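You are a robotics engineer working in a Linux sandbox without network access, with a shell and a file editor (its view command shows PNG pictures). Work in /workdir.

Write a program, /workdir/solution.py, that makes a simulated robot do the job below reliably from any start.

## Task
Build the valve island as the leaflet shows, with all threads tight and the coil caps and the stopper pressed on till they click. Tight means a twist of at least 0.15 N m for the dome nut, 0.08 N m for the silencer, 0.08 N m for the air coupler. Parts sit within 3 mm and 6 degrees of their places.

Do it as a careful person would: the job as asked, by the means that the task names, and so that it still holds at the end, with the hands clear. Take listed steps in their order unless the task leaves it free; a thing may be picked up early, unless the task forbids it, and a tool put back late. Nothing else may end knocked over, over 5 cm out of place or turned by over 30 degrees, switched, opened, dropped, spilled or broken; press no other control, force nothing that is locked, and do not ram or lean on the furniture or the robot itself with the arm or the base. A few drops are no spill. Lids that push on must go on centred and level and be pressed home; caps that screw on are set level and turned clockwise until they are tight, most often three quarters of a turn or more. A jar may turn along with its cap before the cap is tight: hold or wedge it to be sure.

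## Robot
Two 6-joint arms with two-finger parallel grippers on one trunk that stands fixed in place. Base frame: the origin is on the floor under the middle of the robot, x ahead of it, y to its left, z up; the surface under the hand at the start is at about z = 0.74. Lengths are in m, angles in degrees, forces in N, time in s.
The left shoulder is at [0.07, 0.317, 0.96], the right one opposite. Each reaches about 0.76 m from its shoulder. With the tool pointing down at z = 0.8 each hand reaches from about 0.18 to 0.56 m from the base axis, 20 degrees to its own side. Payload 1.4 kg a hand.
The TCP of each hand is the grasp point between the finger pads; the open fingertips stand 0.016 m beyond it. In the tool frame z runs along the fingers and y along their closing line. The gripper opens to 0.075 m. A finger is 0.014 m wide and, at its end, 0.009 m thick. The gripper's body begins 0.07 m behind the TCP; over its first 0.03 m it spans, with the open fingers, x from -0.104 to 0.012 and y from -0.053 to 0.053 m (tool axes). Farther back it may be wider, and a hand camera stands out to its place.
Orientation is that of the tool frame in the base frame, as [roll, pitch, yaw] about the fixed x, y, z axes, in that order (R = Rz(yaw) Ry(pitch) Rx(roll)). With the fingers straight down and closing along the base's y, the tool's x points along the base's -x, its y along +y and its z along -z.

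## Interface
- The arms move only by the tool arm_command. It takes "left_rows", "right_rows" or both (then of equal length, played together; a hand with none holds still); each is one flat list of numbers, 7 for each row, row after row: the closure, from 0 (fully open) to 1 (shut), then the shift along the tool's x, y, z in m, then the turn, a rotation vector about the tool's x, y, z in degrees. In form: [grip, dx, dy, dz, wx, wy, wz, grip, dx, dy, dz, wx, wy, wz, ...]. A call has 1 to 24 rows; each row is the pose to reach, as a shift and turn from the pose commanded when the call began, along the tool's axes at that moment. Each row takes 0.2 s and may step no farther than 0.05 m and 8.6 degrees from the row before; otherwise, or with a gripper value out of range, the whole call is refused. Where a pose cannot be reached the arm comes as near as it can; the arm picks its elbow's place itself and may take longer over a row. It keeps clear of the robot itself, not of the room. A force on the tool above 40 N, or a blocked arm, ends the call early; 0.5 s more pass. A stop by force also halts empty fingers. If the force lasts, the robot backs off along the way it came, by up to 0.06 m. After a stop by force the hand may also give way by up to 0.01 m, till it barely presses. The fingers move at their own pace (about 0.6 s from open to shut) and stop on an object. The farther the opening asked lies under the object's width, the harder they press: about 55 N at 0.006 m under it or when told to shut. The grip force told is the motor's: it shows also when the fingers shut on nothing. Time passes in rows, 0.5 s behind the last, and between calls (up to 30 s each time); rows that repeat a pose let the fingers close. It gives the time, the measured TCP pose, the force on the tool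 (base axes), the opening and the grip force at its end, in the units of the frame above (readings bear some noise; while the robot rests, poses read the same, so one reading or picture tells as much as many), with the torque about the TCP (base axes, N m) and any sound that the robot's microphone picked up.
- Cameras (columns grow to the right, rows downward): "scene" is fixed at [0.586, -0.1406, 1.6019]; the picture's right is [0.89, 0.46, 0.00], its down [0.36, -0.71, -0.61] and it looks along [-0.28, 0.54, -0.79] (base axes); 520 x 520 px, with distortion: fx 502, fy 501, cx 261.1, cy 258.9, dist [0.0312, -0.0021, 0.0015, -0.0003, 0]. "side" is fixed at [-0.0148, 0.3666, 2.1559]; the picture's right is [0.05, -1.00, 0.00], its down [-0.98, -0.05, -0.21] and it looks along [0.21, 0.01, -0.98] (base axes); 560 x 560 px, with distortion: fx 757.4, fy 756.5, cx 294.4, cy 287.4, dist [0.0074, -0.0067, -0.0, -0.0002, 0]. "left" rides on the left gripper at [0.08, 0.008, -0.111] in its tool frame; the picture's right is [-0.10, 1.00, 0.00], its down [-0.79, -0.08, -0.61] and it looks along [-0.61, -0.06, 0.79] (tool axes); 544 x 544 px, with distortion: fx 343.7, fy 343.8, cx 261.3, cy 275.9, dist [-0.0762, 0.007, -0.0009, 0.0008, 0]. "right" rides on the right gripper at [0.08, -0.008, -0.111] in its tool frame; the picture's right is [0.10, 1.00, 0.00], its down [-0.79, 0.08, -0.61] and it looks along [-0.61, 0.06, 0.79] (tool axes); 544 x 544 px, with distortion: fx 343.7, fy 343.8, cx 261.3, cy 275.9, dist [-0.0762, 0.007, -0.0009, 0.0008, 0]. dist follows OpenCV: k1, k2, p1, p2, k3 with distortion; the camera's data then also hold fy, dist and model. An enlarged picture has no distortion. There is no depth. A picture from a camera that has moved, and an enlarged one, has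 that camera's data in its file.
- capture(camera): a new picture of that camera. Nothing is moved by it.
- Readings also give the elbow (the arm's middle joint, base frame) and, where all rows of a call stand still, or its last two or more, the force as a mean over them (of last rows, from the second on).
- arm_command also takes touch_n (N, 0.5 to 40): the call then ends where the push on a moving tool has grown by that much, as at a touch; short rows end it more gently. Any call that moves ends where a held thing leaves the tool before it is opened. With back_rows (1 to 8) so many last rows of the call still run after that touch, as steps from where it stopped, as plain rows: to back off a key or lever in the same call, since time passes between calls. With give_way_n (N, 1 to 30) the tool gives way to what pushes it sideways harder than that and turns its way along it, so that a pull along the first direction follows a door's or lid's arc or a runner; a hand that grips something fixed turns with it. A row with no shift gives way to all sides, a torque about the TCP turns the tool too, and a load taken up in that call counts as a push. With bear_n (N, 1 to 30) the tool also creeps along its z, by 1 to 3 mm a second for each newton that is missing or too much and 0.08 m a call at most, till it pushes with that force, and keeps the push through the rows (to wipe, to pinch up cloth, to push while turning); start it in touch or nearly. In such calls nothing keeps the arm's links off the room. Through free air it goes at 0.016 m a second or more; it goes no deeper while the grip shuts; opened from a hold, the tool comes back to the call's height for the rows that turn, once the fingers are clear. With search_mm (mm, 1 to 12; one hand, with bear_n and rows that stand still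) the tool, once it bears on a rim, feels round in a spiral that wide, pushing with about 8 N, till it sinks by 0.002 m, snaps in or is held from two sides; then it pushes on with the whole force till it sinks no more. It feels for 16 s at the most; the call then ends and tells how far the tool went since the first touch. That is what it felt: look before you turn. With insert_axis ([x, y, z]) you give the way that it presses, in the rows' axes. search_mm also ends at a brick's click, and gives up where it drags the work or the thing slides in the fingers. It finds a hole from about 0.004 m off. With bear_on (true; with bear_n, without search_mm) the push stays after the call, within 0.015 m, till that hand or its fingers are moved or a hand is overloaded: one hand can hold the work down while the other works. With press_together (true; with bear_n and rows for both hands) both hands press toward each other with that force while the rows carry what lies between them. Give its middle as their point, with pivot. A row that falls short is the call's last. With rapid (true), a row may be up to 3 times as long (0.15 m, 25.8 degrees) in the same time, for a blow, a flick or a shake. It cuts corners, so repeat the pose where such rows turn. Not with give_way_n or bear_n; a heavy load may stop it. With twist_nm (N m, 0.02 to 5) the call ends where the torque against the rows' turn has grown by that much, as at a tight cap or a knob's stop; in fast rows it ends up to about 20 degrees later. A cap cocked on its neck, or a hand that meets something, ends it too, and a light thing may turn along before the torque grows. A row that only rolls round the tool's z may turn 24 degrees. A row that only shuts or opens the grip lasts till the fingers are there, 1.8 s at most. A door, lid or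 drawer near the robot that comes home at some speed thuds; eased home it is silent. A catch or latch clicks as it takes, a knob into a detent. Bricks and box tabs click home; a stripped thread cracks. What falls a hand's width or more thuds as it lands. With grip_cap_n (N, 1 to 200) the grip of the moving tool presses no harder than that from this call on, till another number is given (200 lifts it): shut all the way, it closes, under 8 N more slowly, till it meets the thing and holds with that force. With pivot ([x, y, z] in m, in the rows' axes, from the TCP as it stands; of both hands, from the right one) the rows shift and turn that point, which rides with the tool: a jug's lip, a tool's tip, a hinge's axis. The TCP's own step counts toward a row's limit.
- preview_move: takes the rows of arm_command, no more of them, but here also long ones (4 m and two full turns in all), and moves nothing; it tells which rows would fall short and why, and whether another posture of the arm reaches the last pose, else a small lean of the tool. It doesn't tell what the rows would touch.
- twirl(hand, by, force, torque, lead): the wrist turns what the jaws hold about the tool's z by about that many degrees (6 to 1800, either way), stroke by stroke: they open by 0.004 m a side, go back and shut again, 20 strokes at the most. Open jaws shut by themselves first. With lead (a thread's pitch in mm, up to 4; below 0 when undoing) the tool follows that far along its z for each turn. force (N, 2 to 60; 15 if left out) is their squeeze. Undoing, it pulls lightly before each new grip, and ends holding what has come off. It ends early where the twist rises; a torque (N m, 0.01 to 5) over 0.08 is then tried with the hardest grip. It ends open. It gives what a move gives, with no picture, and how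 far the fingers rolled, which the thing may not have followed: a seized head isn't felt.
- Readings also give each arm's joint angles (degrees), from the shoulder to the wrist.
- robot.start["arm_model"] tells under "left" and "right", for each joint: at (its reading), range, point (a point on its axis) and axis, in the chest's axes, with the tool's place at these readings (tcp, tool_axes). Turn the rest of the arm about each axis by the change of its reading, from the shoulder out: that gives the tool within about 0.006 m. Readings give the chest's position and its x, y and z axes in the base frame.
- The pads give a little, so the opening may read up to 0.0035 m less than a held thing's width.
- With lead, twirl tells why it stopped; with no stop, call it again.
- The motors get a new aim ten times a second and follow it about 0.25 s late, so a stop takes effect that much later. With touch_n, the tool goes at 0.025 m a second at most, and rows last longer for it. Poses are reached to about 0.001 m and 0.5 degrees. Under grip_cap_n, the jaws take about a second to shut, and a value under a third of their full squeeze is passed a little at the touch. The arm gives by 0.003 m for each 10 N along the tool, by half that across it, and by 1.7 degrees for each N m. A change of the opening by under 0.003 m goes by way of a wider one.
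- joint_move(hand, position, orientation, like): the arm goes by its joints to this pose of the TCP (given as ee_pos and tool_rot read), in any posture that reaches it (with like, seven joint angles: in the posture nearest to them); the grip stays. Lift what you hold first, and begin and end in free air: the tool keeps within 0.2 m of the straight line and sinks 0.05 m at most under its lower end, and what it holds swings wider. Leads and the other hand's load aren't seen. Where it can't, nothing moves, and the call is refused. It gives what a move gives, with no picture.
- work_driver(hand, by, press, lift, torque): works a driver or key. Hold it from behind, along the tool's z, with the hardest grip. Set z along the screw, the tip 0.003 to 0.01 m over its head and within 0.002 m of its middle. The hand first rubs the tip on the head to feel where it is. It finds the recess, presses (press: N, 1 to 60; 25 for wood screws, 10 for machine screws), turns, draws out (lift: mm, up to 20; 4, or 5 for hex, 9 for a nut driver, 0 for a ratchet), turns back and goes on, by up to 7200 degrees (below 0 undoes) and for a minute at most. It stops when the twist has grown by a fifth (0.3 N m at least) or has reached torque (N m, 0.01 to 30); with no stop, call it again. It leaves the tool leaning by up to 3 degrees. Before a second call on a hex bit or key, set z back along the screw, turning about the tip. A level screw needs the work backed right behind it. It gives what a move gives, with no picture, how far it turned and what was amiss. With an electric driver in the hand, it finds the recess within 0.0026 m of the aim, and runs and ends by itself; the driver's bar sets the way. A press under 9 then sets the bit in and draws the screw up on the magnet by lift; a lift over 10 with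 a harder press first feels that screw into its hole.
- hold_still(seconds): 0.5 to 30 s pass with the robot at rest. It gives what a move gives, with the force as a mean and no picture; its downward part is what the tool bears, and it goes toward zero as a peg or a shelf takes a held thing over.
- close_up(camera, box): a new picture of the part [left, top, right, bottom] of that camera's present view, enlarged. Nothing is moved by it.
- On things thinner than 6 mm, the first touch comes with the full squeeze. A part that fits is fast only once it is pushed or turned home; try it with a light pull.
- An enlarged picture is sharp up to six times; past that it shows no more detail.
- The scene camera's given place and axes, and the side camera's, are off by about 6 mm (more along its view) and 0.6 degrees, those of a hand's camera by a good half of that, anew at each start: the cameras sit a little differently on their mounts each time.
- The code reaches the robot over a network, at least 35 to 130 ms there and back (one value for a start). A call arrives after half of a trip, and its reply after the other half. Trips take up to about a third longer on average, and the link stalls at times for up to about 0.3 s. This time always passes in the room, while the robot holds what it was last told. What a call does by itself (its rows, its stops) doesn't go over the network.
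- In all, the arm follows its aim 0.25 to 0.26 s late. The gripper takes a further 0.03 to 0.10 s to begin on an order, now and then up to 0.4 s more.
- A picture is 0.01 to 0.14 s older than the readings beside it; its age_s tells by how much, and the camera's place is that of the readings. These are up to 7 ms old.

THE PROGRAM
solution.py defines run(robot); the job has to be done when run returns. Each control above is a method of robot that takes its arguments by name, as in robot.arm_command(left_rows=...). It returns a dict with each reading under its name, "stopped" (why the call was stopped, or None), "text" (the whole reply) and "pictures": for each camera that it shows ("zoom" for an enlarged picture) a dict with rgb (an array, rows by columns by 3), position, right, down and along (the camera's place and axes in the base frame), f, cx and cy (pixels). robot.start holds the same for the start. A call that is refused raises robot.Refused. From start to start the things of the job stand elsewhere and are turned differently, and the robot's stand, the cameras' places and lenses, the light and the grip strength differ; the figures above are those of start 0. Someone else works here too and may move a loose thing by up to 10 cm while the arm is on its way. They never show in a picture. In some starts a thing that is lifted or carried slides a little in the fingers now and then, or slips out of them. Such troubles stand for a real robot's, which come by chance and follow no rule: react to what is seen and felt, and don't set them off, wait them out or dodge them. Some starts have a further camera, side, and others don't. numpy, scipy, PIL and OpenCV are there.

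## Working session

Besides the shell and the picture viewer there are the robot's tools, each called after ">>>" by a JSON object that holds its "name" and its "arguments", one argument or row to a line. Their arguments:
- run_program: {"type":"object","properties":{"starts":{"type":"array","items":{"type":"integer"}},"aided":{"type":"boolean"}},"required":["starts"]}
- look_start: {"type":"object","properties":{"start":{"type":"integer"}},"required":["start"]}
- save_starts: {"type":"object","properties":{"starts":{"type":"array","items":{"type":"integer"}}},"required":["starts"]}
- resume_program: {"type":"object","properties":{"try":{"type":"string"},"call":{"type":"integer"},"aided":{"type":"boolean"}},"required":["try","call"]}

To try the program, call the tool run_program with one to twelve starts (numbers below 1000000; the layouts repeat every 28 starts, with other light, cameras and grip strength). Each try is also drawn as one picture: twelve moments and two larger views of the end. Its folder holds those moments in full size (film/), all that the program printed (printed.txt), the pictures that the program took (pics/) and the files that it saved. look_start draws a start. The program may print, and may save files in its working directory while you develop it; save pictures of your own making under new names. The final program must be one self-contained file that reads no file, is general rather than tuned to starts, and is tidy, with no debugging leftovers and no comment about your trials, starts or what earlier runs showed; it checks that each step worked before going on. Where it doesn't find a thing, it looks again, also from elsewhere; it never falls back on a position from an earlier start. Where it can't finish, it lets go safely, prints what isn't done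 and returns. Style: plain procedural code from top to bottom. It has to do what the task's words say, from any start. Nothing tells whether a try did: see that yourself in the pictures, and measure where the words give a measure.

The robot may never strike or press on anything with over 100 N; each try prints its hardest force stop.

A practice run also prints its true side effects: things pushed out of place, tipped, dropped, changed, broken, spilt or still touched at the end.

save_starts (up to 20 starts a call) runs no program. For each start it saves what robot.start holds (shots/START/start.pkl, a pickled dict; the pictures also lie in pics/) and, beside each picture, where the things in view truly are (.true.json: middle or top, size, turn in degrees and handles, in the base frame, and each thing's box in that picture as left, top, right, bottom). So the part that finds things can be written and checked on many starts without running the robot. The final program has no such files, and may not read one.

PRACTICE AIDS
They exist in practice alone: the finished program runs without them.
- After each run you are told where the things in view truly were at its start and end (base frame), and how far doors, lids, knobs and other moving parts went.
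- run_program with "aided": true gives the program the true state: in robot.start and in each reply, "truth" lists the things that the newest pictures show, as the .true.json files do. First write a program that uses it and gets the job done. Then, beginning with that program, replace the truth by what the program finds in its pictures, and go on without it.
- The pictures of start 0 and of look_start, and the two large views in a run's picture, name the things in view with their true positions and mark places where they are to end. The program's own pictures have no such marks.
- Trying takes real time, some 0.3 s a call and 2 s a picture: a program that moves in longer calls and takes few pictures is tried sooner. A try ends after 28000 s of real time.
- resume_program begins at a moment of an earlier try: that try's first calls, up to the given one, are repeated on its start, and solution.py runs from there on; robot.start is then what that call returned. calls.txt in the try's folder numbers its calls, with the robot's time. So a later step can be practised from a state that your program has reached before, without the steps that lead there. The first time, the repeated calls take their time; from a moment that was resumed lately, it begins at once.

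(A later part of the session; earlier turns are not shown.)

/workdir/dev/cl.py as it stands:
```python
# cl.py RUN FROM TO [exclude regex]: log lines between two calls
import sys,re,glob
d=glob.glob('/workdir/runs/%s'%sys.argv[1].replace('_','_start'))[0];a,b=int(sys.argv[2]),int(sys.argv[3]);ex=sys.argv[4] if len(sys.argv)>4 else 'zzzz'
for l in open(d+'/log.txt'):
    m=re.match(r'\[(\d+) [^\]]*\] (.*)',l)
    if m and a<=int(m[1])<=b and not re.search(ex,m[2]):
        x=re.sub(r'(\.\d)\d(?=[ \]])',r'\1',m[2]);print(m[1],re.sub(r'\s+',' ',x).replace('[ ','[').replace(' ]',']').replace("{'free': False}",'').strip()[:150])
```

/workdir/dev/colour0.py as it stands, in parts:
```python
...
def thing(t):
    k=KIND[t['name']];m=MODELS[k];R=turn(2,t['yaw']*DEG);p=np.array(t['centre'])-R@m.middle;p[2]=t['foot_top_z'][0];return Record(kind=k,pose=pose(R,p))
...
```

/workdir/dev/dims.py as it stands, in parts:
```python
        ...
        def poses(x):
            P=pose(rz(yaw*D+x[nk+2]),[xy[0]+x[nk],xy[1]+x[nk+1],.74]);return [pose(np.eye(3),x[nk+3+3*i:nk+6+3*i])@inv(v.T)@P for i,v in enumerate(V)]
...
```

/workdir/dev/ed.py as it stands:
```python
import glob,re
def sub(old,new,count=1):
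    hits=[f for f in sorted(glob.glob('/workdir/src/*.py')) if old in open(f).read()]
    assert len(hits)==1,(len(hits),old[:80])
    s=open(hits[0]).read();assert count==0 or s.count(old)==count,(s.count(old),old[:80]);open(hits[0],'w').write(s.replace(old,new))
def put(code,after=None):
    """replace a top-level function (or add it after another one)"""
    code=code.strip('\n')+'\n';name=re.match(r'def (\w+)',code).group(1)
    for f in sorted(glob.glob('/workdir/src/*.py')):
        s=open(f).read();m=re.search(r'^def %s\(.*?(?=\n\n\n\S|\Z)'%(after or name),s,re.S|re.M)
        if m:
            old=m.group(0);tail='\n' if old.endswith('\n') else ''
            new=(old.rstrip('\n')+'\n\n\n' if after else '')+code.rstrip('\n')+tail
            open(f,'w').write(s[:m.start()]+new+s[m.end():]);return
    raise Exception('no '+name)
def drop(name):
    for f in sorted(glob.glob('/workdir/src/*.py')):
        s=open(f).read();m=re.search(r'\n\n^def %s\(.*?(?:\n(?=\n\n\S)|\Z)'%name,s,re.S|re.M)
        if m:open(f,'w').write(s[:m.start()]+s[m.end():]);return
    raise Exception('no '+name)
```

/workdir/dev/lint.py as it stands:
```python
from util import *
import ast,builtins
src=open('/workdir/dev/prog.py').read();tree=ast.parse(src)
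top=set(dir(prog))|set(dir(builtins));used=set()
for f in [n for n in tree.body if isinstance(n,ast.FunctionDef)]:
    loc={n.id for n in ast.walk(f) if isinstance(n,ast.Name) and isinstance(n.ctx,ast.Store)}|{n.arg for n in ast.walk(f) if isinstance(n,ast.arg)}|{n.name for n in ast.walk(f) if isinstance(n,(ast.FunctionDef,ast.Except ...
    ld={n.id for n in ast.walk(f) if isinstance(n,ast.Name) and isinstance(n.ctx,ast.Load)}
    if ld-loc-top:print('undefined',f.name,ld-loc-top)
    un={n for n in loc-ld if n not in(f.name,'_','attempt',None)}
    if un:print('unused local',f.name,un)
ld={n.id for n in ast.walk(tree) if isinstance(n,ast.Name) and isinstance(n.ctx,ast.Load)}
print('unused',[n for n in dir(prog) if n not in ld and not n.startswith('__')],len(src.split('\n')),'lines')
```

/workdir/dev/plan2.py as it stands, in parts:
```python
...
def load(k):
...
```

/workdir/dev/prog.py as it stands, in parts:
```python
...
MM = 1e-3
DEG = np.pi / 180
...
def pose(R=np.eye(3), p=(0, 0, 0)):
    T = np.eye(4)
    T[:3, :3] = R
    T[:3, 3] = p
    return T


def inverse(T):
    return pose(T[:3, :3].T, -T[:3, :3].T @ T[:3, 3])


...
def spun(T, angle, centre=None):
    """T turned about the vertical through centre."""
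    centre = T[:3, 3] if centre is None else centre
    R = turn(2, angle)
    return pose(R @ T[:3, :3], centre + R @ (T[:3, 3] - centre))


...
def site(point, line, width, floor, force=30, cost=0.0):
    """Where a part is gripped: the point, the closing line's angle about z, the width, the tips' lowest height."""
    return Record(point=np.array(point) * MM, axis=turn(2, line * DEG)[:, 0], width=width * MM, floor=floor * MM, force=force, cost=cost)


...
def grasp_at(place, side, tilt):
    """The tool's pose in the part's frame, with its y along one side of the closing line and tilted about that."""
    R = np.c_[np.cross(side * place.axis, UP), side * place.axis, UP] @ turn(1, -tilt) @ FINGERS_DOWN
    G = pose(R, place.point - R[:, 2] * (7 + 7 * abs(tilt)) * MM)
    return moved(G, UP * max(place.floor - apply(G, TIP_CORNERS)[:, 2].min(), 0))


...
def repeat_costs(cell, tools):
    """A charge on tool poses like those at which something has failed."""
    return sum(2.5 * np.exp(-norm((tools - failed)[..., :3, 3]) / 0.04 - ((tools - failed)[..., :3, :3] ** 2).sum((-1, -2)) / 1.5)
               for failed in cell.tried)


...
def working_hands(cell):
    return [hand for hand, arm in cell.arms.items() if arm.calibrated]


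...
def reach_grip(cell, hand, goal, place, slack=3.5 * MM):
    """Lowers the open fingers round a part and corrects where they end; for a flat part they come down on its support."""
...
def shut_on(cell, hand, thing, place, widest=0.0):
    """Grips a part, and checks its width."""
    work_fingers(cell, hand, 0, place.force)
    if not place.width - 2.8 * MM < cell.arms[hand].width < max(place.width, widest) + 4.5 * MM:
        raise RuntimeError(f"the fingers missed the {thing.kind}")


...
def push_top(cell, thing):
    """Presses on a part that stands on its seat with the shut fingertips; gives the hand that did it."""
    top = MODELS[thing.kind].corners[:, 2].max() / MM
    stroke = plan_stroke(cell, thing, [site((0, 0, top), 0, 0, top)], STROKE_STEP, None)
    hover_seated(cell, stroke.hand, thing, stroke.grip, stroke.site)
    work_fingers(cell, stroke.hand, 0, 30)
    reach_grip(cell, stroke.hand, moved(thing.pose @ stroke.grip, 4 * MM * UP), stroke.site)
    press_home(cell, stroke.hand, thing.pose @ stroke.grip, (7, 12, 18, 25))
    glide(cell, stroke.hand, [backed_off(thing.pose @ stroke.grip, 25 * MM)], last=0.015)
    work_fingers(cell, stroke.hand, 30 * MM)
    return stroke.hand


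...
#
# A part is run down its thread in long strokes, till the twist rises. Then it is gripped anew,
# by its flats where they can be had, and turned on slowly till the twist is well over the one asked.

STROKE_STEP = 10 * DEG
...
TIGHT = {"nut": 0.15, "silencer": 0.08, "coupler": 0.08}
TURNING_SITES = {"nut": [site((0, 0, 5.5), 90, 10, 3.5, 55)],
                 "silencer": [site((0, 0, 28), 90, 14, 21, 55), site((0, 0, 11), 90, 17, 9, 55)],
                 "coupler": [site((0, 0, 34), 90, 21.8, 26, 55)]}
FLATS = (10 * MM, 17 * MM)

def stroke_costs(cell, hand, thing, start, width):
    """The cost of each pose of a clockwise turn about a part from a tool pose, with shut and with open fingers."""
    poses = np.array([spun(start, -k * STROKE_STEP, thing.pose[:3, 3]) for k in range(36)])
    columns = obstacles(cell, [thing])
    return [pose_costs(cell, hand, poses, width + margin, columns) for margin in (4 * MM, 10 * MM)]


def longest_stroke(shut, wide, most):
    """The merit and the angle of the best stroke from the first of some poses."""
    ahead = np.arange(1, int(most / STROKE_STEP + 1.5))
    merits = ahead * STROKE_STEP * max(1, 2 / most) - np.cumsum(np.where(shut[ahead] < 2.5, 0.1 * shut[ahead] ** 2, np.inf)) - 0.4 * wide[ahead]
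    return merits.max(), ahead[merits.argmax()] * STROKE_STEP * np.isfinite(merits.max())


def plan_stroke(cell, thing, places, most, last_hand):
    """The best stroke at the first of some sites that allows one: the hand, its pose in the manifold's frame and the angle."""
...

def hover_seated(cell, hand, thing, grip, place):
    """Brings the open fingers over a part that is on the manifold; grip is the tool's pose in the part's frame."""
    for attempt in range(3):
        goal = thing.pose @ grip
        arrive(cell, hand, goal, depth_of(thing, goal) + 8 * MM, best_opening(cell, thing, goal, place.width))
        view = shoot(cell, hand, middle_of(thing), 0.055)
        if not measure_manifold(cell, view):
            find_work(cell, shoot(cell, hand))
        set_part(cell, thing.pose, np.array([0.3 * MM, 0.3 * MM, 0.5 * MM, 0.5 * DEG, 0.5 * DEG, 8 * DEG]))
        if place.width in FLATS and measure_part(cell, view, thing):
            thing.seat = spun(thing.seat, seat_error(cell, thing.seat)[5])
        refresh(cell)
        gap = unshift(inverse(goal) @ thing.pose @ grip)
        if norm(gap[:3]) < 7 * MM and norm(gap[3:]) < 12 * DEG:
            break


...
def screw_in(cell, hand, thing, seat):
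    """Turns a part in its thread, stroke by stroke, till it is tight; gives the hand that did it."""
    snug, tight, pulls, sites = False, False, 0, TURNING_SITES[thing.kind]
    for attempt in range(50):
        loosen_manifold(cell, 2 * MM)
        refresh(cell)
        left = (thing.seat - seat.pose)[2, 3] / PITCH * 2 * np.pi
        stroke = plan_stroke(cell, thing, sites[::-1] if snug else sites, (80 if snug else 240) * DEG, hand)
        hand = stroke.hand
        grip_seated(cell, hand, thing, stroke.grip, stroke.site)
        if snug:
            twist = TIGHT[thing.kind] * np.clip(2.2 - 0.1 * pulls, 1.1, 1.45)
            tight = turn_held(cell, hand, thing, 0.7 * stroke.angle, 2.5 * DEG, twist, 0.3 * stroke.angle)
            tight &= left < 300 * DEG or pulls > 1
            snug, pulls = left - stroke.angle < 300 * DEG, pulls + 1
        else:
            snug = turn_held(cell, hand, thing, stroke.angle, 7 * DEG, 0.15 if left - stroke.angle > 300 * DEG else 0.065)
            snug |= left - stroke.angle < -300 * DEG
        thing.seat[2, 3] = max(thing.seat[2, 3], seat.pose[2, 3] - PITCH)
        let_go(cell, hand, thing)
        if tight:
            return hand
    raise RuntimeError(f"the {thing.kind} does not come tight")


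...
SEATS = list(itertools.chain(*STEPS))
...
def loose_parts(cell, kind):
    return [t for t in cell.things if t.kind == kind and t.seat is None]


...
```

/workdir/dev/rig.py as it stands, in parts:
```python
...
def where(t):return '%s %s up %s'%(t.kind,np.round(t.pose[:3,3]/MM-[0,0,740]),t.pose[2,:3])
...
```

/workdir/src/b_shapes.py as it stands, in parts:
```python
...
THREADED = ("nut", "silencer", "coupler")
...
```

```bash
cd /workdir/dev; cat > e.py <<'E'
from ed import *
sub('''# A part is run down its thread in long strokes, till the twist rises. Then it is gripped anew,
# by its flats where they can be had, and turned on slowly till the twist is well over the one asked.''',
'''# A part is run down its thread in long strokes, till the twist rises. Then it is gripped anew,
# and turned on slowly till the twist is well over the one asked.''')
sub('''TURNING_SITES = {"nut": [site((0, 0, 5.5), 90, 10, 3.5, 55)],
                 "silencer": [site((0, 0, 28), 90, 14, 21, 55), site((0, 0, 11), 90, 17, 9, 55)],
                 "coupler": [site((0, 0, 34), 90, 21.8, 26, 55)]}
FLATS = (10 * MM, 17 * MM)''','''TURNING_SITES = {"nut": site((0, 0, 5.5), 90, 10, 3.5, 55),
                 "silencer": site((0, 0, 28), 90, 14, 21, 55),
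                 "coupler": site((0, 0, 34), 90, 21.8, 26, 55)}''')
put('''def longest_stroke(shut, wide, most):
    """The merit and the angle of the best stroke from the first of some poses."""
    ahead = np.arange(1, int(most / STROKE_STEP + 1.5))
    angles = ahead * STROKE_STEP
    merits = angles * max(1, 2 / most) - 0.35 / angles - np.cumsum(np.where(shut[ahead] < 3, 0.06 * shut[ahead] ** 2, np.inf)) - 0.4 * wide[ahead]
    return merits.max(), angles[merits.argmax()] * np.isfinite(merits.max())''')
put('''def plan_stroke(cell, thing, place, most, last_hand):
    """The best stroke on a seated part, a nut being gripped by its flats: the hand, its pose in the part's frame and the angle."""
    best = Record(merit=-np.inf)
    for hand, tilt in itertools.product(working_hands(cell), np.array([0, 15, 28, 40, -12]) * DEG):
        start = thing.pose @ grasp_at(place, 1, tilt)
        shut, wide = stroke_costs(cell, hand, thing, start, place.width)
        for k in range(0, 36, 6 if thing.kind == "nut" else 1):
            merit, angle = longest_stroke(np.roll(shut, -k), np.roll(wide, -k), most)
            first = spun(start, -k * STROKE_STEP, thing.pose[:3, 3])
            merit -= 0.6 * wide[k] + 1.2 * abs(tilt) + 0.3 * (hand != last_hand) + 0.5 * repeat_costs(cell, first)
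            if merit > best.merit:
                best = Record(merit=merit, hand=hand, site=place, grip=inverse(thing.pose) @ first, angle=angle)
    if best.merit == -np.inf:
        raise RuntimeError(f"no hand has room to work on the {thing.kind}")
    return best''')
sub("plan_stroke(cell, thing, [site((0, 0, top), 0, 0, top)], STROKE_STEP, None)","plan_stroke(cell, thing, site((0, 0, top), 0, 0, top), STROKE_STEP, None)")
sub("if place.width in FLATS and measure_part","if thing.kind == \"nut\" and measure_part")
sub('''    hover_seated(cell, hand, thing, grip, place)
    reach_grip(cell, hand, thing.pose @ grip, place)
    shut_on(cell, hand, thing, place)
''','''    cell.tried.append(thing.pose @ grip)
    hover_seated(cell, hand, thing, grip, place)
    reach_grip(cell, hand, thing.pose @ grip, place, 3.5 * MM if thing.kind == "nut" else 6 * MM)
    shut_on(cell, hand, thing, place)
    cell.tried.pop()
''')
sub("snug, tight, pulls, sites = False, False, 0, TURNING_SITES[thing.kind]","snug, tight, pulls = False, False, 0")
sub("plan_stroke(cell, thing, sites[::-1] if snug else sites, (80","plan_stroke(cell, thing, TURNING_SITES[thing.kind], (80")
E
python e.py; python lint.py; cd ..; cat > dev/t.py <<'E'
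from top import *
from multiprocessing import Pool
def one(k):
    cell=load(k);M=cell.things[0].pose;s='%2d '%k
    for seat in SEATS:
        c=loose_parts(cell,seat.kind);t=c[0] if c else Record(kind=seat.kind)
        if not c:cell.things.append(t)
        t.seat=seat.pose;t.pose=M@seat.pose
        if seat.kind in THREADED:
            s+=' |'+seat.kind[:3]
            for yaw in ((0,30) if seat.kind=='nut' else (0,)):
              t.pose=M@spun(seat.pose,yaw*DEG)
              for most in ((240,) if yaw else (240,80)):
                try:r=plan_stroke(cell,t,TURNING_SITES[t.kind],most*DEG,None);s+=' %s%.0f/%.0f'%(r.hand[0],r.angle/DEG,np.arccos(-r.grip[2,2])/DEG)
                except RuntimeError:s+=' --'
    return s
for r in Pool(2).imap(one,range(28)):print(r)
E
time OMP_NUM_THREADS=1 python dev/t.py; grep -n "silencer\|coupler\|\"nut\"" src/b_shapes.py
```

```text
unused ['run'] 3072 lines
 0  |nut l200/0 l80/0 l170/0 |nut l180/0 l80/0 l150/0 |sil l80/0 l80/0 |sil l140/0 l80/0 |cou l140/0 l80/0
 1  |nut l120/28 l80/15 l90/15 |nut r140/15 r80/15 r160/15 |sil r130/40 r80/40 |sil r150/15 r80/15 |cou l120/40 l80/40
 2  |nut l160/0 l80/0 l140/0 |nut l180/0 l80/0 l150/0 |sil l50/12 l50/12 |sil l140/0 l80/0 |cou l60/12 l60/12
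 3  |nut r160/0 r80/0 r190/0 |nut r190/0 r80/0 r160/0 |sil r100/0 r80/0 |sil r150/0 r80/0 |cou r120/0 r80/0
 4  |nut r130/15 r80/15 r160/15 |nut l100/28 l80/28 l80/28 |sil l90/40 l80/40 |sil l160/28 l80/28 |cou r100/40 r80/40
 5  |nut l140/15 l80/15 l110/15 |nut l180/0 l80/15 l140/15 |sil l100/0 l80/0 |sil l180/15 l80/15 |cou l120/15 l70/0
 6  |nut l140/15 l80/15 l110/15 |nut r160/0 r80/0 r190/0 |sil l100/0 l80/0 |sil l170/15 l80/15 |cou l60/0 l70/0
 7  |nut l150/0 l80/0 l180/0 |nut l180/0 l80/0 l150/0 |sil l100/0 l80/0 |sil l150/0 l80/0 |cou l130/0 l80/0
 8  |nut r160/0 r80/0 r190/0 |nut r180/0 r80/0 r150/0 |sil r100/0 r80/0 |sil r180/15 r80/0 |cou r120/0 r80/0
 9  |nut l130/15 l80/15 l160/15 |nut r110/28 r80/28 l90/28 |sil r130/40 r80/40 |sil r140/28 r80/15 |cou l100/40 l80/0
10  |nut r180/0 r80/0 r150/0 |nut r130/15 r80/15 r160/15 |sil r120/0 r80/0 |sil r190/15 r80/15 |cou r90/0 r80/0
11  |nut r170/15 r80/15 r140/15 |nut r120/15 r80/15 r140/15 |sil r130/15 r80/15 |sil r110/28 r80/28 |cou l160/40 r80/0
12  |nut r210/0 r80/0 r180/0 |nut r180/0 r80/0 r150/0 |sil r100/0 r80/0 |sil r150/0 r80/0 |cou r100/0 r80/0
13  |nut r160/15 l80/15 l160/15 |nut r120/15 r80/15 r150/15 |sil r110/0 r80/0 |sil r170/15 r80/15 |cou r100/0 r80/0
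14  |nut l120/28 l80/28 l90/28 |nut r140/15 r80/15 r170/15 |sil r130/40 r80/40 |sil r150/15 r80/15 |cou l100/40 l80/40
15  |nut l180/0 l80/0 l210/0 |nut l150/0 l80/0 l180/0 |sil l120/0 l80/0 |sil l160/0 l80/0 |cou l110/0 l80/0
16  |nut l160/0 l80/0 l190/0 |nut l190/0 l80/0 l160/0 |sil l110/0 l80/0 |sil l150/0 l80/0 |cou l120/0 l80/0
17  |nut l200/0 l80/0 l170/0 |nut l100/28 l80/28 l70/28 |sil r90/40 r80/40 |sil l90/28 l80/28 |cou l80/28 l80/28
18  |nut l150/0 l80/0 l180/0 |nut l180/0 l80/0 l210/0 |sil l100/0 l80/0 |sil l150/0 l80/0 |cou l130/0 l80/0
19  |nut l130/28 r80/28 l100/28 |nut r140/15 r80/15 r170/15 |sil r120/40 r80/0 |sil r160/15 r80/15 |cou l110/40 l80/40
20  |nut l160/0 l80/0 l190/0 |nut l200/0 l80/0 l170/0 |sil l100/0 l80/0 |sil l160/0 l80/0 |cou l130/0 l80/0
21  |nut r160/0 r80/0 r190/0 |nut r180/0 r80/0 r150/0 |sil r100/0 r80/0 |sil r180/15 r80/0 |cou r120/0 r80/0
22  |nut l120/28 r80/28 l90/28 |nut r140/15 r80/15 r120/15 |sil r120/40 r80/0 |sil r170/15 r80/15 |cou l110/40 l80/40
23  |nut r180/0 r80/15 l170/15 |nut r120/15 r80/15 r150/15 |sil r130/15 r80/0 |sil r160/15 r80/15 |cou r100/0 r80/0
24  |nut l160/0 l80/0 l190/0 |nut l190/0 l80/0 l160/0 |sil l110/0 l80/0 |sil l150/0 l80/0 |cou l120/0 l80/0
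25  |nut l130/15 l80/15 l160/15 |nut r120/28 r80/28 r90/28 |sil r130/40 r80/40 |sil r120/28 r80/28 |cou l100/40 l80/40
26  |nut l120/15 l80/15 l90/15 |nut l160/15 l80/15 l130/15 |sil r150/40 l80/0 |sil l170/15 l80/15 |cou l120/15 l80/15
27  |nut l150/0 l80/0 l180/0 |nut l180/0 l80/0 l150/0 |sil l100/0 l80/0 |sil l150/0 l80/0 |cou l130/0 l80/0
75:THREADED = ("nut", "silencer", "coupler")
99:    "nut": model(
109:    "silencer": model(
113:    "coupler": model(
real	2m5.040s
user	3m25.016s
sys	0m0.244s
```

```bash
cd /workdir; python dev/cl.py 032_82 222 345 'STOCK|xxxx' | cut -c1-170 | head -n 90
```

```text
222 drive left 5 err [-0.2 -0.5 1.2] dq [-0.0 0.0 -0.8 1.4 0.0 0.0] F [-1.1 0. 0.] Mz 0.0 w 21.2 z 64.9 T
223 measure 88 work OK q 0.7 sup 695 strain 1.8 moved [0.5 0.0 0.0] [0.0 -0.0 -0.]
223 measure 89 valve OK q 0.7 sup 164 strain 0.2 moved [0.0 0.0 -0.0] [-0.0 -0.1 -0.0]
223 seat off [0.2 0.3 4.6] [-0.6 -0.3 -0.1] F [-1.1 0. 0.] M [0.0 0.0 0.] w 21.2
223 ENTERED valve tries 1 off [0.2 0.1 4.7] [-0.7 -0.3 -0.0] F [-1.1 0. 0.] M [0.0 0.0 0.] w 21.2
224 drive left 5  err [0.0 -0.1 -0.3] dq [-0.0 0.4 -1.3 1.9 0.0 0.0] F [-1.3 0. 1.8] Mz -0.0 w 21.2 z 59.8
225 drive left 4  err [0.1 -0.9 1.0] dq [-0.1 -0.0 -0.2 0.3 -0.0 0.0] F [-1.2 0.6 -0.2] Mz 0.0 w 21.2 z 61.2
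227 drive left 4 err [7.7 -3.2 11.6] dq [-0.1 -0.1 -2.4 1.7 -0.0 0.1] F [0.7 0.3 -2.1] Mz 0.0 w 29.3 z 111.5
228 measure 90 work OK q 0.7 sup 626 strain 0.5 moved [0.8 -0.0 -0.3] [-0.0 -0.0 0.0]
229 measure 91 valve OK q 0.7 sup 143 strain 2.6 moved [-0.1 -0.7 1.1] [-1.9 -1.1 -0.8]
229 CHECK valve [-0.1 -0.3 0.9] [-1.8 -1.1 -0.8] manifold [2.6 -0.6 -1.5]
229 DONE valve
229 WORK valve [0. -12.]
229 plan valve left cost 14.9 w 9 tilt 58 relay askew 0 valve [743. 134. -0.] up [-0. -0. 1.]
230 drive left 8 err [-0. -2.0 2.4] dq [-0.2 -0.3 0.2 -0.2 0.4 0.4] F [-2.9 1. 0.4] Mz 0.0 w 33.1 z 129.3
231 drive left 13 err [1.5 -2.5 5.9] dq [-0.1 1.2 -3.5 1.7 0.0 0.4] F [0.8 -0.3 -0.4] Mz 0.0 w 33.1 z 85.5
232 measure 92 valve OK q 0.7 sup 225 strain 2.3 moved [1.0 -5.1 0.1] [-0.2 -0.1 0.4]
233 drive left 7 err [-0.7 -0.7 0.0] dq [-0.1 -1.0 2.1 -1.2 0.1 -0.0] F [2.4 -0.7 -0.3] Mz 0.0 w 33.1 z 57.4
234 measure 93 valve OK q 0.7 sup 351 strain 2.0 moved [-0.0 0.0 1.0] [-0.1 -0.0 -0.2]
235 drive left 4 err [1.8 -0.0 -0.0] dq [-0.0 0.4 -0.7 -0.1 0.1 -0.1] F [-1.4 -0.4 -0.2] Mz 0.0 w 33.1 z 45.5
236 shut valve from 33.1 to 7.8 (8.7) site in tool [-1.0 -1.3 6.8]
237 drive left 4 err [-3.4 0.1 0.3] dq [0.0 -2.1 4.1 -1.4 -0.3 0.0] F [3.5 -0.9 -0.4] Mz 0.0 w 0.0 z 84.6
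238 measure 94 valve FAIL q 0.0 sup 19 strain -1.0 moved [0. 0. 0.] [0. 0. 0.]
238 measure 95 valve FAIL q 0.1 sup 18 strain -1.0 moved [0. 0. 0.] [0. 0. 0.]
238 measure 96 valve FAIL q 0.1 sup 45 strain -1.0 moved [0. 0. 0.] [0. 0. 0.]
238 MISHAP RuntimeError('the valve is not in the fingers as it was') in ['fetch', 'take', 'find_in_hand']
238 RECOVER
241 drive left 29 err [0.3 0.1 0.7] dq [0. -0.5 0.3 -0.4 -0.1 0.1] F [0.4 1.3 0.9] Mz -0.0 w 10.1 z 269.2
250 WORK valve [0. -12.]
250 plan valve left cost 15.3 w 22 tilt 57 relay askew 19 valve [787. 327. -0.] up [0. -0. 1.]
252 drive left 32 err [-1.0 -1.6 -1.5] dq [-0.1 0. 0.0 0.3 -0. 0.0] F [-2.3 -0.9 2.] Mz 0.0 w 51.4 z 65.9
253 measure 97 valve OK q 0.7 sup 254 strain 3.1 moved [-3.9 -1.7 -1.8] [-0.2 0.1 0.2]
254 drive left 7 err [2.6 -0.1 1.3] dq [0.0 0.7 -1.5 0.3 -0.2 0.0] F [-5.7 -0.4 1.7] Mz 0.0 w 51.4 z 44.1
255 measure 98 valve OK q 0.7 sup 173 strain 2.7 moved [1.3 0.0 0.1] [-0.0 -0.0 -0.1]
256 drive left 5 err [-0.5 1.2 -1.1] dq [0.1 0.0 -0.0 0.0 -0.2 0.1] F [-4.3 0.1 1.2] Mz -0.0 w 51.4 z 30.2
257 shut valve from 51.4 to 20.9 (22.0) site in tool [-2.6 -0.6 13.3]
258 drive left 4 err [-5.0 2.3 -13.8] dq [0.1 1.0 -0.2 1.0 0.5 0.2] F [1.7 -0.8 -1.4] Mz 0.0 w 20.6 z 55.3
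259 measure 99 valve OK q 0.7 sup 118 strain 3.0 moved [0.3 1.4 3.0] [-1.4 -0.9 -0.3]
259 release cost 3.9 [331. -24.] lean 0 up 1.0
261 drive left 26 err [0.5 4.0 -3.4] dq [0.2 0.6 0.5 -0.9 0.1 -1.7] F [-0.8 0.4 1.3] Mz 0.0 w 20.6 z 48.9
262 measure 100 valve OK q 0.7 sup 128 strain 0.8 moved [0.0 0.1 -0.1] [-0.2 0.0 0.1]
263 drive left 6 err [1.9 -2.7 3.2] dq [-0.1 -0.0 -0.1 -0.8 0.2 0.1] F [-2.5 0.4 2.8] Mz 0.0 w 20.6 z 34.1
265 drive left 5 err [0.1 -1.0 0.3] dq [-0.0 0.6 0.5 -2.2 -0.1 0.1] F [-0.1 0.1 -2.3] Mz -0.0 w 32.8 z 71.4
265 WORK valve [0. -12.]
265 plan valve left cost 1.0 w 22 tilt 12 valve [333. -27. 0.] up [0. 0. 1.]
266 drive left 16 err [2.8 -1.9 3.3] dq [0.2 -0.2 -0.4 -0.0 -0.2 -0.3] F [0.2 0.6 1.2] Mz 0.0 w 45.8 z 79.0
267 measure 101 valve OK q 0.8 sup 188 strain 3.6 moved [0.5 0.3 1.2] [0.3 -0.1 -0.0]
268 drive left 8 err [0.9 -0.6 1.6] dq [-0.0 -0.2 0.0 -0.1 0.2 0.0] F [-0.9 0.3 1.2] Mz 0.0 w 45.8 z 43.2
269 measure 102 valve OK q 0.8 sup 322 strain 1.3 moved [-0.1 0.7 0.1] [0.1 -0.1 -0.0]
270 drive left 5 err [0.2 0.5 0.3] dq [-0. -0.2 0.3 -0.2 0.1 -0.1] F [0.5 0.4 1.2] Mz -0.0 w 45.8 z 29.8
271 shut valve from 45.8 to 21.4 (22.0) site in tool [-0.1 -0.5 8.9]
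272 drive left 4 err [-0.3 0.8 -3.4] dq [0.0 0.5 -0.1 0.0 -0.0 -0.0] F [1. 0.7 -2.] Mz -0.0 w 21.4 z 59.3
273 measure 103 valve OK q 0.7 sup 210 strain 1.3 moved [0.0 -0.1 0.5] [-0.6 -0.2 -0.1]
274 drive left 14 err [-1.6 1.0 -1.9] dq [0.1 -0.0 0.5 -0.2 -0.1 0.1] F [-0.8 -0.7 0.3] Mz 0.0 w 21.4 z 83.9
275 measure 104 work OK q 0.6 sup 827 strain 1.2 moved [-0.7 -0.9 -0.7] [-0.1 -0.0 0.1]
276 measure 105 work OK q 0.7 sup 722 strain 13.3 moved [-0.0 0.0 0.4] [0.0 -0.0 0.0]
276 measure 106 valve OK q 0.7 sup 197 strain 0.2 moved [0.0 -0.0 -0.] [0.1 -0.0 -0.0]
276 seat off [0.0 -1.4 30.2] [-0.7 2.4 0.6] F [-0.8 -0.7 0.3] M [0.0 0.0 0.0] w 21.4
277 drive left 5 err [-0.6 -0.9 -0.9] dq [-0.2 0.1 0.0 -0.1 0.1 0.] F [-0.2 -0.6 0.6] Mz 0.0 w 21.4 z 71.5
278 measure 107 work OK q 0.7 sup 772 strain 0.3 moved [0.0 -0.2 -0.0] [-0.0 0.0 -0.0]
278 measure 108 valve OK q 0.7 sup 183 strain 0.2 moved [-0. -0.0 0.0] [-0.0 -0.0 -0.0]
278 seat off [0.5 0.4 17.6] [-0.4 1.1 0.0] F [-0.2 -0.6 0.6] M [0.0 0.0 0.0] w 21.4
279 drive left 5 err [-0.4 0.5 -1.3] dq [0.1 0.2 -0.0 0.1 -0.4 -0.2] F [-0.6 0.8 0.1] Mz -0.0 w 21.4 z 56.1
280 measure 109 work OK q 0.7 sup 762 strain 1.0 moved [-0.4 -0.6 -0.2] [-0.0 -0.0 0.0]
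280 measure 110 valve OK q 0.8 sup 220 strain 1.2 moved [0.0 0.2 -0.1] [0.8 -0.0 -0.0]
280 seat off [-0.0 0.3 2.2] [0.8 -0.4 -0.1] F [-0.6 0.8 0.1] M [0.0 -0.0 -0.0] w 21.4
280 ENTERED valve tries 1 off [-0.0 0.2 2.3] [0.7 -0.5 -0.1] F [-0.6 0.8 0.1] M [0.0 -0.0 -0.0] w 21.4
281 drive left 4  err [0.6 -0.0 -0.9] dq [0.2 0.1 -0.0 -0.1 -0.5 -0.1] F [-2.3 0.2 2.] Mz -0.0 w 21.4 z 53.2
282 drive left 4  err [0.0 0.2 0.3] dq [0.0 -0.0 0. 0.0 -0.0 -0.0] F [-2.0 0.6 0.9] Mz -0.0 w 21.4 z 53.8
284 drive left 5 err [-1.7 1.6 -2.3] dq [0.1 -0.2 1.0 -0.6 -0.0 0.0] F [0.6 0.2 -0.8] Mz -0.0 w 29.4 z 100.4
285 measure 111 work OK q 0.6 sup 750 strain 0.6 moved [-1.1 -0.0 -0.1] [-0.0 -0.0 0.1]
286 measure 112 valve OK q 0.7 sup 178 strain 0.3 moved [-0.4 0.2 -0.] [-0.3 -0.2 0.2]
286 CHECK valve [-0.4 0.1 0.0] [-0.3 -0.3 0.2] manifold [0.6 -0.8 -1.3]
286 DONE valve
286 WORK valve [46. -12.]
287 drive left 21 err [-3.0 6.7 -0.8] dq [0.6 1.3 -1. -0.5 -0.2 -0.5] F [-0.6 0.8 0.6] Mz 0.0 w 29.4 z 267.5
298 drive left 28 err [-0.0 1.4 0.7] dq [0.1 -0.1 0.0 0.2 0.0 0.3] F [-3.1 0.2 0.6] Mz 0.0 w 75.0 z 106.1
300 drive left 10 err [-1.5 -2.7 -1.5] dq [-0.3 0.4 -0.1 0.2 -0.2 0.0] F [3. 0.2 -0.7] Mz -0.0 w 75.0 z 128.8
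302 drive left 17 err [2.9 0.6 -2.9] dq [-0.5 0.2 0.5 -0.5 -0.1 0.7] F [0.7 2. 0.8] Mz -0.0 w 75.0 z 265.3
303 drive right 21 err [-5.8 -4.2 -6.2] dq [-0.0 -0.2 2.0 -1.0 -0.2 0.2] F [-1.8 -0.3 0.2] Mz 0.0 w 75.1 z 126.7
305 drive right 10 err [3.5 1.4 0.3] dq [-0.0 0.2 -0.3 -0.6 0.2 0.1] F [-2.1 -1.3 0.] Mz -0.0 w 75.1 z 111.9
306 plan valve left cost 13.8 w 9 tilt 59 relay askew 0 valve [735. 135. -0.] up [-0. -0. 1.]
307 drive right 23 err [-2.9 4.5 0.4] dq [-0.9 -0.9 0.7 0.2 0.3 0.5] F [0.2 0.7 -2.] Mz -0.0 w 75.1 z 266.4 T
309 drive left 35 err [0.5 -0.5 4.4] dq [-0.0 -0.4 0.0 0.0 -0.1 -0.3] F [-0.6 -0.5 0.6] Mz 0.0 w 33.3 z 88.2
310 measure 113 valve OK q 0.7 sup 222 strain 3.5 moved [1.0 -6.5 -0.6] [-0.2 -0.1 0.1]
311 drive left 7 err [0.2 -0.7 1.4] dq [-0.0 -0.1 -0.0 0.0 0.1 -0.0] F [-3.6 0.2 1.] Mz 0.0 w 33.3 z 61.5
312 measure 114 valve OK q 0.7 sup 352 strain 2.5 moved [0.1 0.6 0.3] [0. -0.1 -0.2]
313 drive left 5 err [-2.0 -0.7 -4.1] dq [-0.0 0.3 -0.0 0.4 0.0 -0.0] F [-4. 0. 1.] Mz 0.0 w 33.3 z 44.1
314 drive left 4 err [-0.8 0.3 -1.9] dq [0.0 0.2 -0.2 0.3 -0. -0.0] F [1.6 -0.7 -0.8] Mz 0.0 w 33.3 z 46.0
315 shut valve from 33.3 to 7.9 (8.7) site in tool [-1.1 1.2 8.1]
```

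```bash
cd /workdir; sed -n 60,156p src/b_shapes.py
```

```text
            for i, s in enumerate(solids) for x, y, r, floor in s.holes
            for z in (s.z1, s.z0)[:1 + (floor <= s.z0)] if r > 0]
    return Record(solids=solids, sign=sign, symmetry=symmetry, lying=np.array(lying, float).reshape(-1, 3),
                  corners=corners, middle=middle, radius=norm(corners - middle).max(), parting=parting, rims=rims,
                  points=np.vstack([corners] + [rim for _, rim, _ in rims]),
                  ends=np.cumsum([0] + [len(s.corners) for s in solids] + [12] * len(rims)))


PLATE = 24
STATIONS = (-46, 0, 46)
STUDS = ((-80, -12), (80, -12))
VENTS = ((118, -22), (118, 22))
AIR_IN = (-118, -22)
FITTING = (-118, 22)
ROUND = 0
THREADED = ("nut", "silencer", "coupler")

MODELS = {
    "manifold": model(
        [block(-135, 135, -42, 42, 0, PLATE, "alu",
               [(x, y, 2.5, PLATE - 1) for x in STATIONS for y in (-20, -12, -4)]
               + [(x, y, 5, PLATE - 10) for x, y in (*VENTS, AIR_IN)]),
         block(-60, 60, 25, 41, PLATE, PLATE + 2, "alu")]
        + [cone(2.45, tip, low, high, "steel", (x, y)) for x in STATIONS for y in (-30, 6)
           for tip, low, high in ((2.45, PLATE, 34.7), (1.25, 34.7, 36))]
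        + [cone(*sizes, "steel", at) for at in STUDS for sizes in ((6, 6, PLATE, 56), (2.9, 2.9, 56, 69.8), (2.9, 2, 69.8, 72.2))]
        + [cone(7.7, 7.7, PLATE, 35.5, "brass", FITTING), cone(7.8, 7.8, 35.5, 37.5, "blue", FITTING, (4.25, 36))],
        sign=["blue"]),
    "gasket": model(
        [block(-12, 12, -24, 24, 0, 3, "green",
               [(0, y, 2.95, 0) for y in (-18, 18)] + [(0, y, 2.2, 0) for y in (-8, 0, 8)])],
        sign=["green"], symmetry=2),
    "valve": model(
        [block(-11, 11, -24, 24, 0, 30, "white"), block(-11, 11, 24, 50, 0, 11.8, "blue"),
         cone(4.4, 4.4, 11.8, 46.8, "brass", (0, 37)), cone(4.4, 3.4, 46.8, 48, "brass", (0, 37))],
        sign=["blue", "brass"], lying=[(1, 0, 0), (-1, 0, 0), (0, 1, 0)]),
    "bar": model(
        [block(-89, 89, -8, 8, 0, 8, "black", [(x, 0, 3.35, 0) for x in (-80, 80)])],
        sign=["black"], symmetry=2, lying=[(0, 1, 0)]),
    "nut": model(
        [cone(7.1, 7.1, 0, 0.9, "brass"), hexagon(10, 0.9, 9, "brass"),
         cone(4.8, 3.9, 9, 11.7, "brass"), cone(3.9, 1.6, 11.7, 13, "brass")],
        sign=["brass"], symmetry=6, lying=[(0, 1, 0.25)]),
    "coil": model(
        [block(-11, 11, -12, 12, 0, 26, "black", [(0, 0, 4.9, 0)]), block(-9.4, 9.4, 12, 24, 4.5, 22.3, "amber")],
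        sign=["amber"], lying=[(1, 0, 0), (0, 1, 0)]),
    "cap": model(
        [cone(9, 9, 0, 12, "orange"), cone(9, 8, 12, 13, "orange")],
        sign=["orange"], symmetry=ROUND, lying=[(0, 1, 0)]),
    "silencer": model(
        [cone(4.4, 4.4, 0, 6, "brass"), hexagon(17, 6, 15, "brass"),
         cone(8, 6.8, 15, 36, "copper"), cone(6.8, 5, 36, 38, "copper")],
        sign=["copper"], symmetry=6, lying=[(0, 1, 0.06)]),
    "coupler": model(
        [cone(4.5, 4.5, 0, 6, "brass"), hexagon(17, 6, 15, "brass"),
         cone(8.5, 8.5, 15, 18, "steel"), cone(10.85, 10.85, 18, 41.8, "steel", bore=(4.9, 30))],
        sign=["brass"], symmetry=6, lying=[(0, 1, 0)]),
    "stopper": model(
        [cone(3.9, 3.9, 0, 11, "red"), cone(7.5, 7.5, 11, 26, "red")],
        sign=["red"], symmetry=ROUND, lying=[(0, 1, 0), (0, 0, -1)]),
    "long rest": model(
        [block(-64, 64, -20, 20, 0, 6, "wood")] + [block(x, x + 8, -20, 20, 6, 14, "wood") for x in (-64, 56)],
        sign=["wood"], symmetry=2),
    "wide rest": model(
        [block(-60, 60, -25, 25, 0, 6, "wood")] + [block(x, x + 8, -25, 25, 6, 12, "wood") for x in (-60, -4, 52)],
        sign=["wood"], symmetry=2),
    "holder": model(
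        [block(-96, 96, -20, 20, 0, 16, "slate", [(x, 0, 5, 5) for x in (-76.5, -25.5, 25.5, 76.5)])],
        sign=["slate"], symmetry=2),
    "driver": model(
        [cone(6.7, 6.7, 0, 26, "steel"), cone(3.8, 3.8, 26, 127, "steel"), cone(11.5, 12.5, 127, 149, "green"),
         cone(12.5, 16.3, 149, 175, "rubber"), cone(16.3, 16.7, 175, 211, "rubber"), cone(16.7, 11.5, 211, 229, "green")],
        sign=["rubber"], symmetry=ROUND, lying=[(0, 1, -0.055)]),
    "leaflet": model(
        [prism(rectangle(-211, 211, 0, 220), rectangle(-211, 211, 150, 152), 0, 260, "white")],
        sign=["white"]),
}


def finger(side, width):
    """One finger in the tool frame, from its tip back to the carriage."""
    sections = [(15.3, -6, 5.6, 0, 1.9), (0, -14, 6.2, 0.5, 5.8), (-12, -27, 6.6, 1, 10),
                (-28, -47, 7.2, 1.6, 15.5), (-44, -95, 8, 2.2, 21), (-54, -95, 8.5, 2.6, 24), (-72, -95, 8.5, 2.6, 24)]
    outlines = [rectangle(x0, x1, *sorted(side * (width / 2 / MM + np.array([y0, y1]))))
                for _, x0, x1, y0, y1 in sections]
    return [prism(outlines[k + 1], outlines[k], sections[k + 1][0], sections[k][0], "black")
            for k in range(len(sections) - 1)]


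def gripper(width):
    """The solids of the gripper that its own camera sees; the fingertips come first."""
    near, far = finger(1, width), finger(-1, width)
    carriage = block(-2, 9, -width / 2 / MM - 24, width / 2 / MM + 24, -76, -62, "black")
    return [near[0], far[0], *near[1:], *far[1:], carriage, block(-104, 12, -54, 54, -200, -72, "black")]


PLATFORM_TILES = [model([block(x, x + 85, y, y + 87, 793, 869, "black")]) for x in (-85, 0, 85) for y in range(-435, 435, 87)]
```

```bash
cd /workdir; python dev/cl.py 032_82 315 400 'xxxx' | cut -c1-170 | head -n 60; ls runs/032_start82/m | grep jpg | sed -n 113,125p; python - <<'E'
import cv2,glob,numpy as np
F=[glob.glob('/workdir/runs/032_start82/m/%03d_*.jpg'%n)[0] for n in (114,115,116,117,118,119,120,121)]
I=[cv2.resize(cv2.imread(f),(400,400)) for f in F]
cv2.imwrite('/workdir/dev/top.png',np.vstack([np.hstack(I[:4]),np.hstack(I[4:])]))
E
```

```text
315 shut valve from 33.3 to 7.9 (8.7) site in tool [-1.1 1.2 8.1]
316 drive left 4 err [-4.4 0.6 -13.5] dq [0.0 1.0 0.0 0.5 -0.0 -0.] F [2.4 -1.3 -2.9] Mz 0.0 w 7.9 z 67.8
317 measure 115 valve OK q 0.7 sup 298 strain 0.9 moved [0.5 0.0 0.5] [-0.0 -0.3 0.2]
317 release cost 6.3 [310. 40.] lean 10 up 1.0
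319 drive left 34 err [5.5 -0.2 4.5] dq [0.0 -0.3 0.2 -0.6 1.9 0.0] F [0.6 0.7 3.5] Mz -0.0 w 7.9 z 72.9
320 measure 116 valve OK q 0.7 sup 321 strain 0.4 moved [0.3 0.0 -0.0] [0.0 -0.2 -0.1]
321 drive left 7 err [6.7 -0.9 25.2] dq [-0.6 -2.1 -0.7 2.4 4.2 -0.4] F [-2.8 -0.7 11.3] Mz 0.0 w 7.9 z 71.5
323 drive left 4 err [5.6 -0.9 2.2] dq [0.2 -0.0 -0.1 -0.7 1.1 0.0] F [0.2 0.7 -0.1] Mz -0.0 w 24.8 z 98.7
323 WORK valve [46. -12.]
323 plan valve left cost 5.0 w 22 tilt 35 valve [321. 41. 0.] up [0. 0. 1.]
325 drive left 27 err [-1.2 0.5 -1.5] dq [-0.3 -0.1 1.0 -1.4 0.5 -0.1] F [-0.2 -0.2 0.8] Mz 0.0 w 30.6 z 71.5
326 measure 117 valve FAIL q 0.2 sup 43 strain -1.0 moved [0. 0. 0.] [0. 0. 0.]
327 STOCK 15 left gone [] new [] missing {'valve': 1}
327 WORK valve [46. -12.]
328 drive left 20 err [-3.1 0.5 -5.4] dq [1.3 0.5 0.8 -0.8 -1.1 -0.7] F [0.1 0.9 -0.1] Mz -0.0 w 30.6 z 262.6
337 STOCK 16 None gone [] new [] missing {'valve': 1}
338 drive left 24 err [-2.2 0.9 1.4] dq [-0.2 -0.7 0.7 -0.1 0.3 0.2] F [-1.3 2.3 -0.1] Mz -0.0 w 75.0 z 172.0 T
339 STOCK 17 left gone [] new [] missing {'valve': 1}
340 drive left 9 err [2.4 -3.4 1.5] dq [-0.4 0.6 -1.4 0.5 0.1 0.2] F [-2.9 0.2 0.] Mz 0.0 w 75.0 z 173.7
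341 STOCK 18 left gone [] new [] missing {'valve': 1}
342 drive left 20 err [-0. -0.6 -2.7] dq [0.4 -0.3 0.9 -0.7 -0.5 0.3] F [-0.6 1. 0.7] Mz 0.0 w 75.0 z 265.6
344 drive right 25 err [2.6 -5.2 7.5] dq [-0.8 -0.4 -0.8 0.8 0.3 0.9] F [0.5 -1.1 0.7] Mz 0.0 w 75.1 z 127.5
345 STOCK 19 right gone [] new [] missing {'valve': 1}
346 drive right 7 err [-0.5 -3.6 0.9] dq [-0.3 -0.2 0.1 0.5 -0.0 0.3] F [1.9 0.2 -0.5] Mz -0.0 w 75.1 z 159.4
347 STOCK 20 right gone [] new ['valve [329. 24. 11.] up [-1. -0. 0.]'] missing {}
347 plan valve right cost 15.5 w 9 tilt 18 relay askew 0 valve [329. 24. 11.] up [-1. -0. 0.]
348 drive right 18 err [0.5 1.4 1.4] dq [0.0 -0.0 -0.2 0.0 -0.0 -0.1] F [-0.7 -0.4 0.6] Mz 0.0 w 29.6 z 54.6
349 measure 118 valve OK q 0.7 sup 211 strain 1.9 moved [0.2 -1.2 -3.3] [0.0 0.1 -0.2]
350 drive right 6 err [-0.9 0.1 -0.0] dq [0.0 0.0 -0.1 0.3 0.0 -0.0] F [0.3 -0.3 0.1] Mz 0.0 w 29.6 z 30.3
351 measure 119 valve OK q 0.7 sup 387 strain 0.4 moved [0.2 0.0 0.5] [-0.0 -0.0 -0.0]
352 drive right 5 err [0.2 0.8 5.7] dq [0.1 -0.7 -0.4 1.3 -0.0 0.1] F [-0.3 -1.6 7.6] Mz 0.0 w 29.6 z 21.1
353 shut valve from 29.6 to 7.9 (8.7) site in tool [0.0 -1.6 9.9]
354 drive right 4 err [-1.2 -1.7 -1.6] dq [-0.0 0.1 0.2 0.0 -0.0 0.1] F [0.6 -0.1 -1.6] Mz 0.0 w 7.9 z 52.9
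355 measure 120 valve OK q 0.8 sup 202 strain 6.1 moved [-1.2 -0.6 -0.3] [-0.7 0.6 -1.1]
355 release cost 9.5 [255. -118.] lean 26 up 1.0
357 drive right 24 err [2.1 0.3 -1.3] dq [0.0 0.6 -0.6 0.1 -0.0 0.0] F [-0.5 0.2 0.1] Mz -0.0 w 7.9 z 70.2
358 measure 121 valve OK q 0.8 sup 215 strain 2.5 moved [0.2 0.0 -0.2] [0.0 -0.5 -0.2]
359 drive right 6 err [-0.0 0.6 1.7] dq [0.0 -0.2 -0.1 0.6 0.2 -0.0] F [0. -1.5 3.2] Mz -0.0 w 7.9 z 51.6
361 drive right 4 err [2.1 -0.0 2.3] dq [-0.1 -0.4 -0.3 0.4 0.1 0.6] F [0.6 0.5 -0.3] Mz -0.0 w 24.9 z 78.9 T
361 WORK valve [46. -12.]
361 plan valve left cost 3.4 w 22 tilt 35 valve [255. -117. 0.] up [0. 0. 1.]
362 drive right 18 err [-3.5 -0.5 0.5] dq [-0.7 0.3 -0.4 0.2 -0. 0.6] F [0.7 0. -0.6] Mz -0.0 w 24.9 z 266.5 T
364 drive left 38 err [1.4 -1.3 0.3] dq [-0.0 0.3 -0.8 0.4 0.3 -0.2] F [-0.9 -1.1 0.7] Mz 0.0 w 45.8 z 73.4
365 measure 122 valve FAIL q 0.2 sup 54 strain -1.0 moved [0. 0. 0.] [0. 0. 0.]
366 STOCK 21 left gone ['cap [204. -105. -0.] up [0. -0. 1.]'] new ['valve [249. -106. 11.] up [-1. 0.0 0.]', 'cap [183. -108. 0.] up [-0. -0. 1.]'] missi
366 WORK valve [46. -12.]
366 plan valve right cost 14.5 w 30 tilt 3 relay askew 0 valve [249. -106. 11.] up [-1. 0.0 0.]
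368 drive left 33 err [-1.1 -2.1 -1.4] dq [0.4 -0.2 0.5 0. -0.4 -1.] F [0.2 1.4 1.3] Mz -0.0 w 45.8 z 266.9
369 drive right 23 err [-0.0 -0.5 -6.2] dq [-0.0 0.8 0.7 -1.6 0.0 0.0] F [0.4 -0.4 0.5] Mz 0.0 w 41.7 z 59.4 T
370 measure 123 valve OK q 0.8 sup 347 strain 1.9 moved [-0.4 -4.6 3.8] [-0.2 -0.0 -0.1]
371 drive right 6 err [6.7 5.1 0.2] dq [-0.4 0.7 -1.3 -0.1 0.2 0.3] F [0. -1.2 0.1] Mz 0.0 w 41.7 z 42.7 T
372 measure 124 valve OK q 0.7 sup 394 strain 1.5 moved [0.2 0.3 -0.6] [0.0 0.1 0.0]
373 drive right 5 err [-4.8 -4.6 -1.1] dq [0. -0.1 0.7 0.2 0.2 -0.0] F [0.8 0.3 0.3] Mz 0.0 w 41.7 z 29.4 T
374 drive right 5 err [5.7 5.4 4.5] dq [-0.2 0.0 -1.6 0.9 0.1 0.0] F [-2.2 -1.1 -0.6] Mz 0.0 w 41.7 z 35.3 T
375 drive right 5 err [-6.4 -7.5 -2.4] dq [-0.1 -0.0 1.1 0.2 0.1 0.0] F [1.1 1.1 -1.1] Mz -0.0 w 41.7 z 28.4 T
376 drive right 6 err [5.4 6.9 3.7] dq [0.0 0.0 -1.4 0.3 0.1 0.1] F [-0.4 -1.6 0.4] Mz -0.0 w 41.7 z 34.5 T
377 drive right 6 err [-8.3 -7.9 -5.1] dq [0.1 -0.0 2.0 -0.9 0.1 -0.0] F [0.9 1.9 -0.2] Mz -0.0 w 41.7 z 25.8 T
378 shut valve from 41.7 to 29.6 (30.0) site in tool [-10.4 3.5 6.5]
379 drive right 4 err [2.8 2.8 3.8] dq [0. -0.1 -1.0 0.8 -0.0 0.0] F [-0.2 -0.1 -2.] Mz 0.0 w 29.2 z 64.7
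380 measure 125 valve OK q 0.8 sup 255 strain 17.7 moved [0.0 2.2 0.9] [-1.8 -0.1 -0.0]
113_valve.jpg
114_valve.jpg
115_valve.jpg
116_valve.jpg
117_valve.jpg
118_valve.jpg
119_valve.jpg
120_valve.jpg
121_valve.jpg
122_valve.jpg
123_valve.jpg
124_valve.jpg
125_valve.jpg
```

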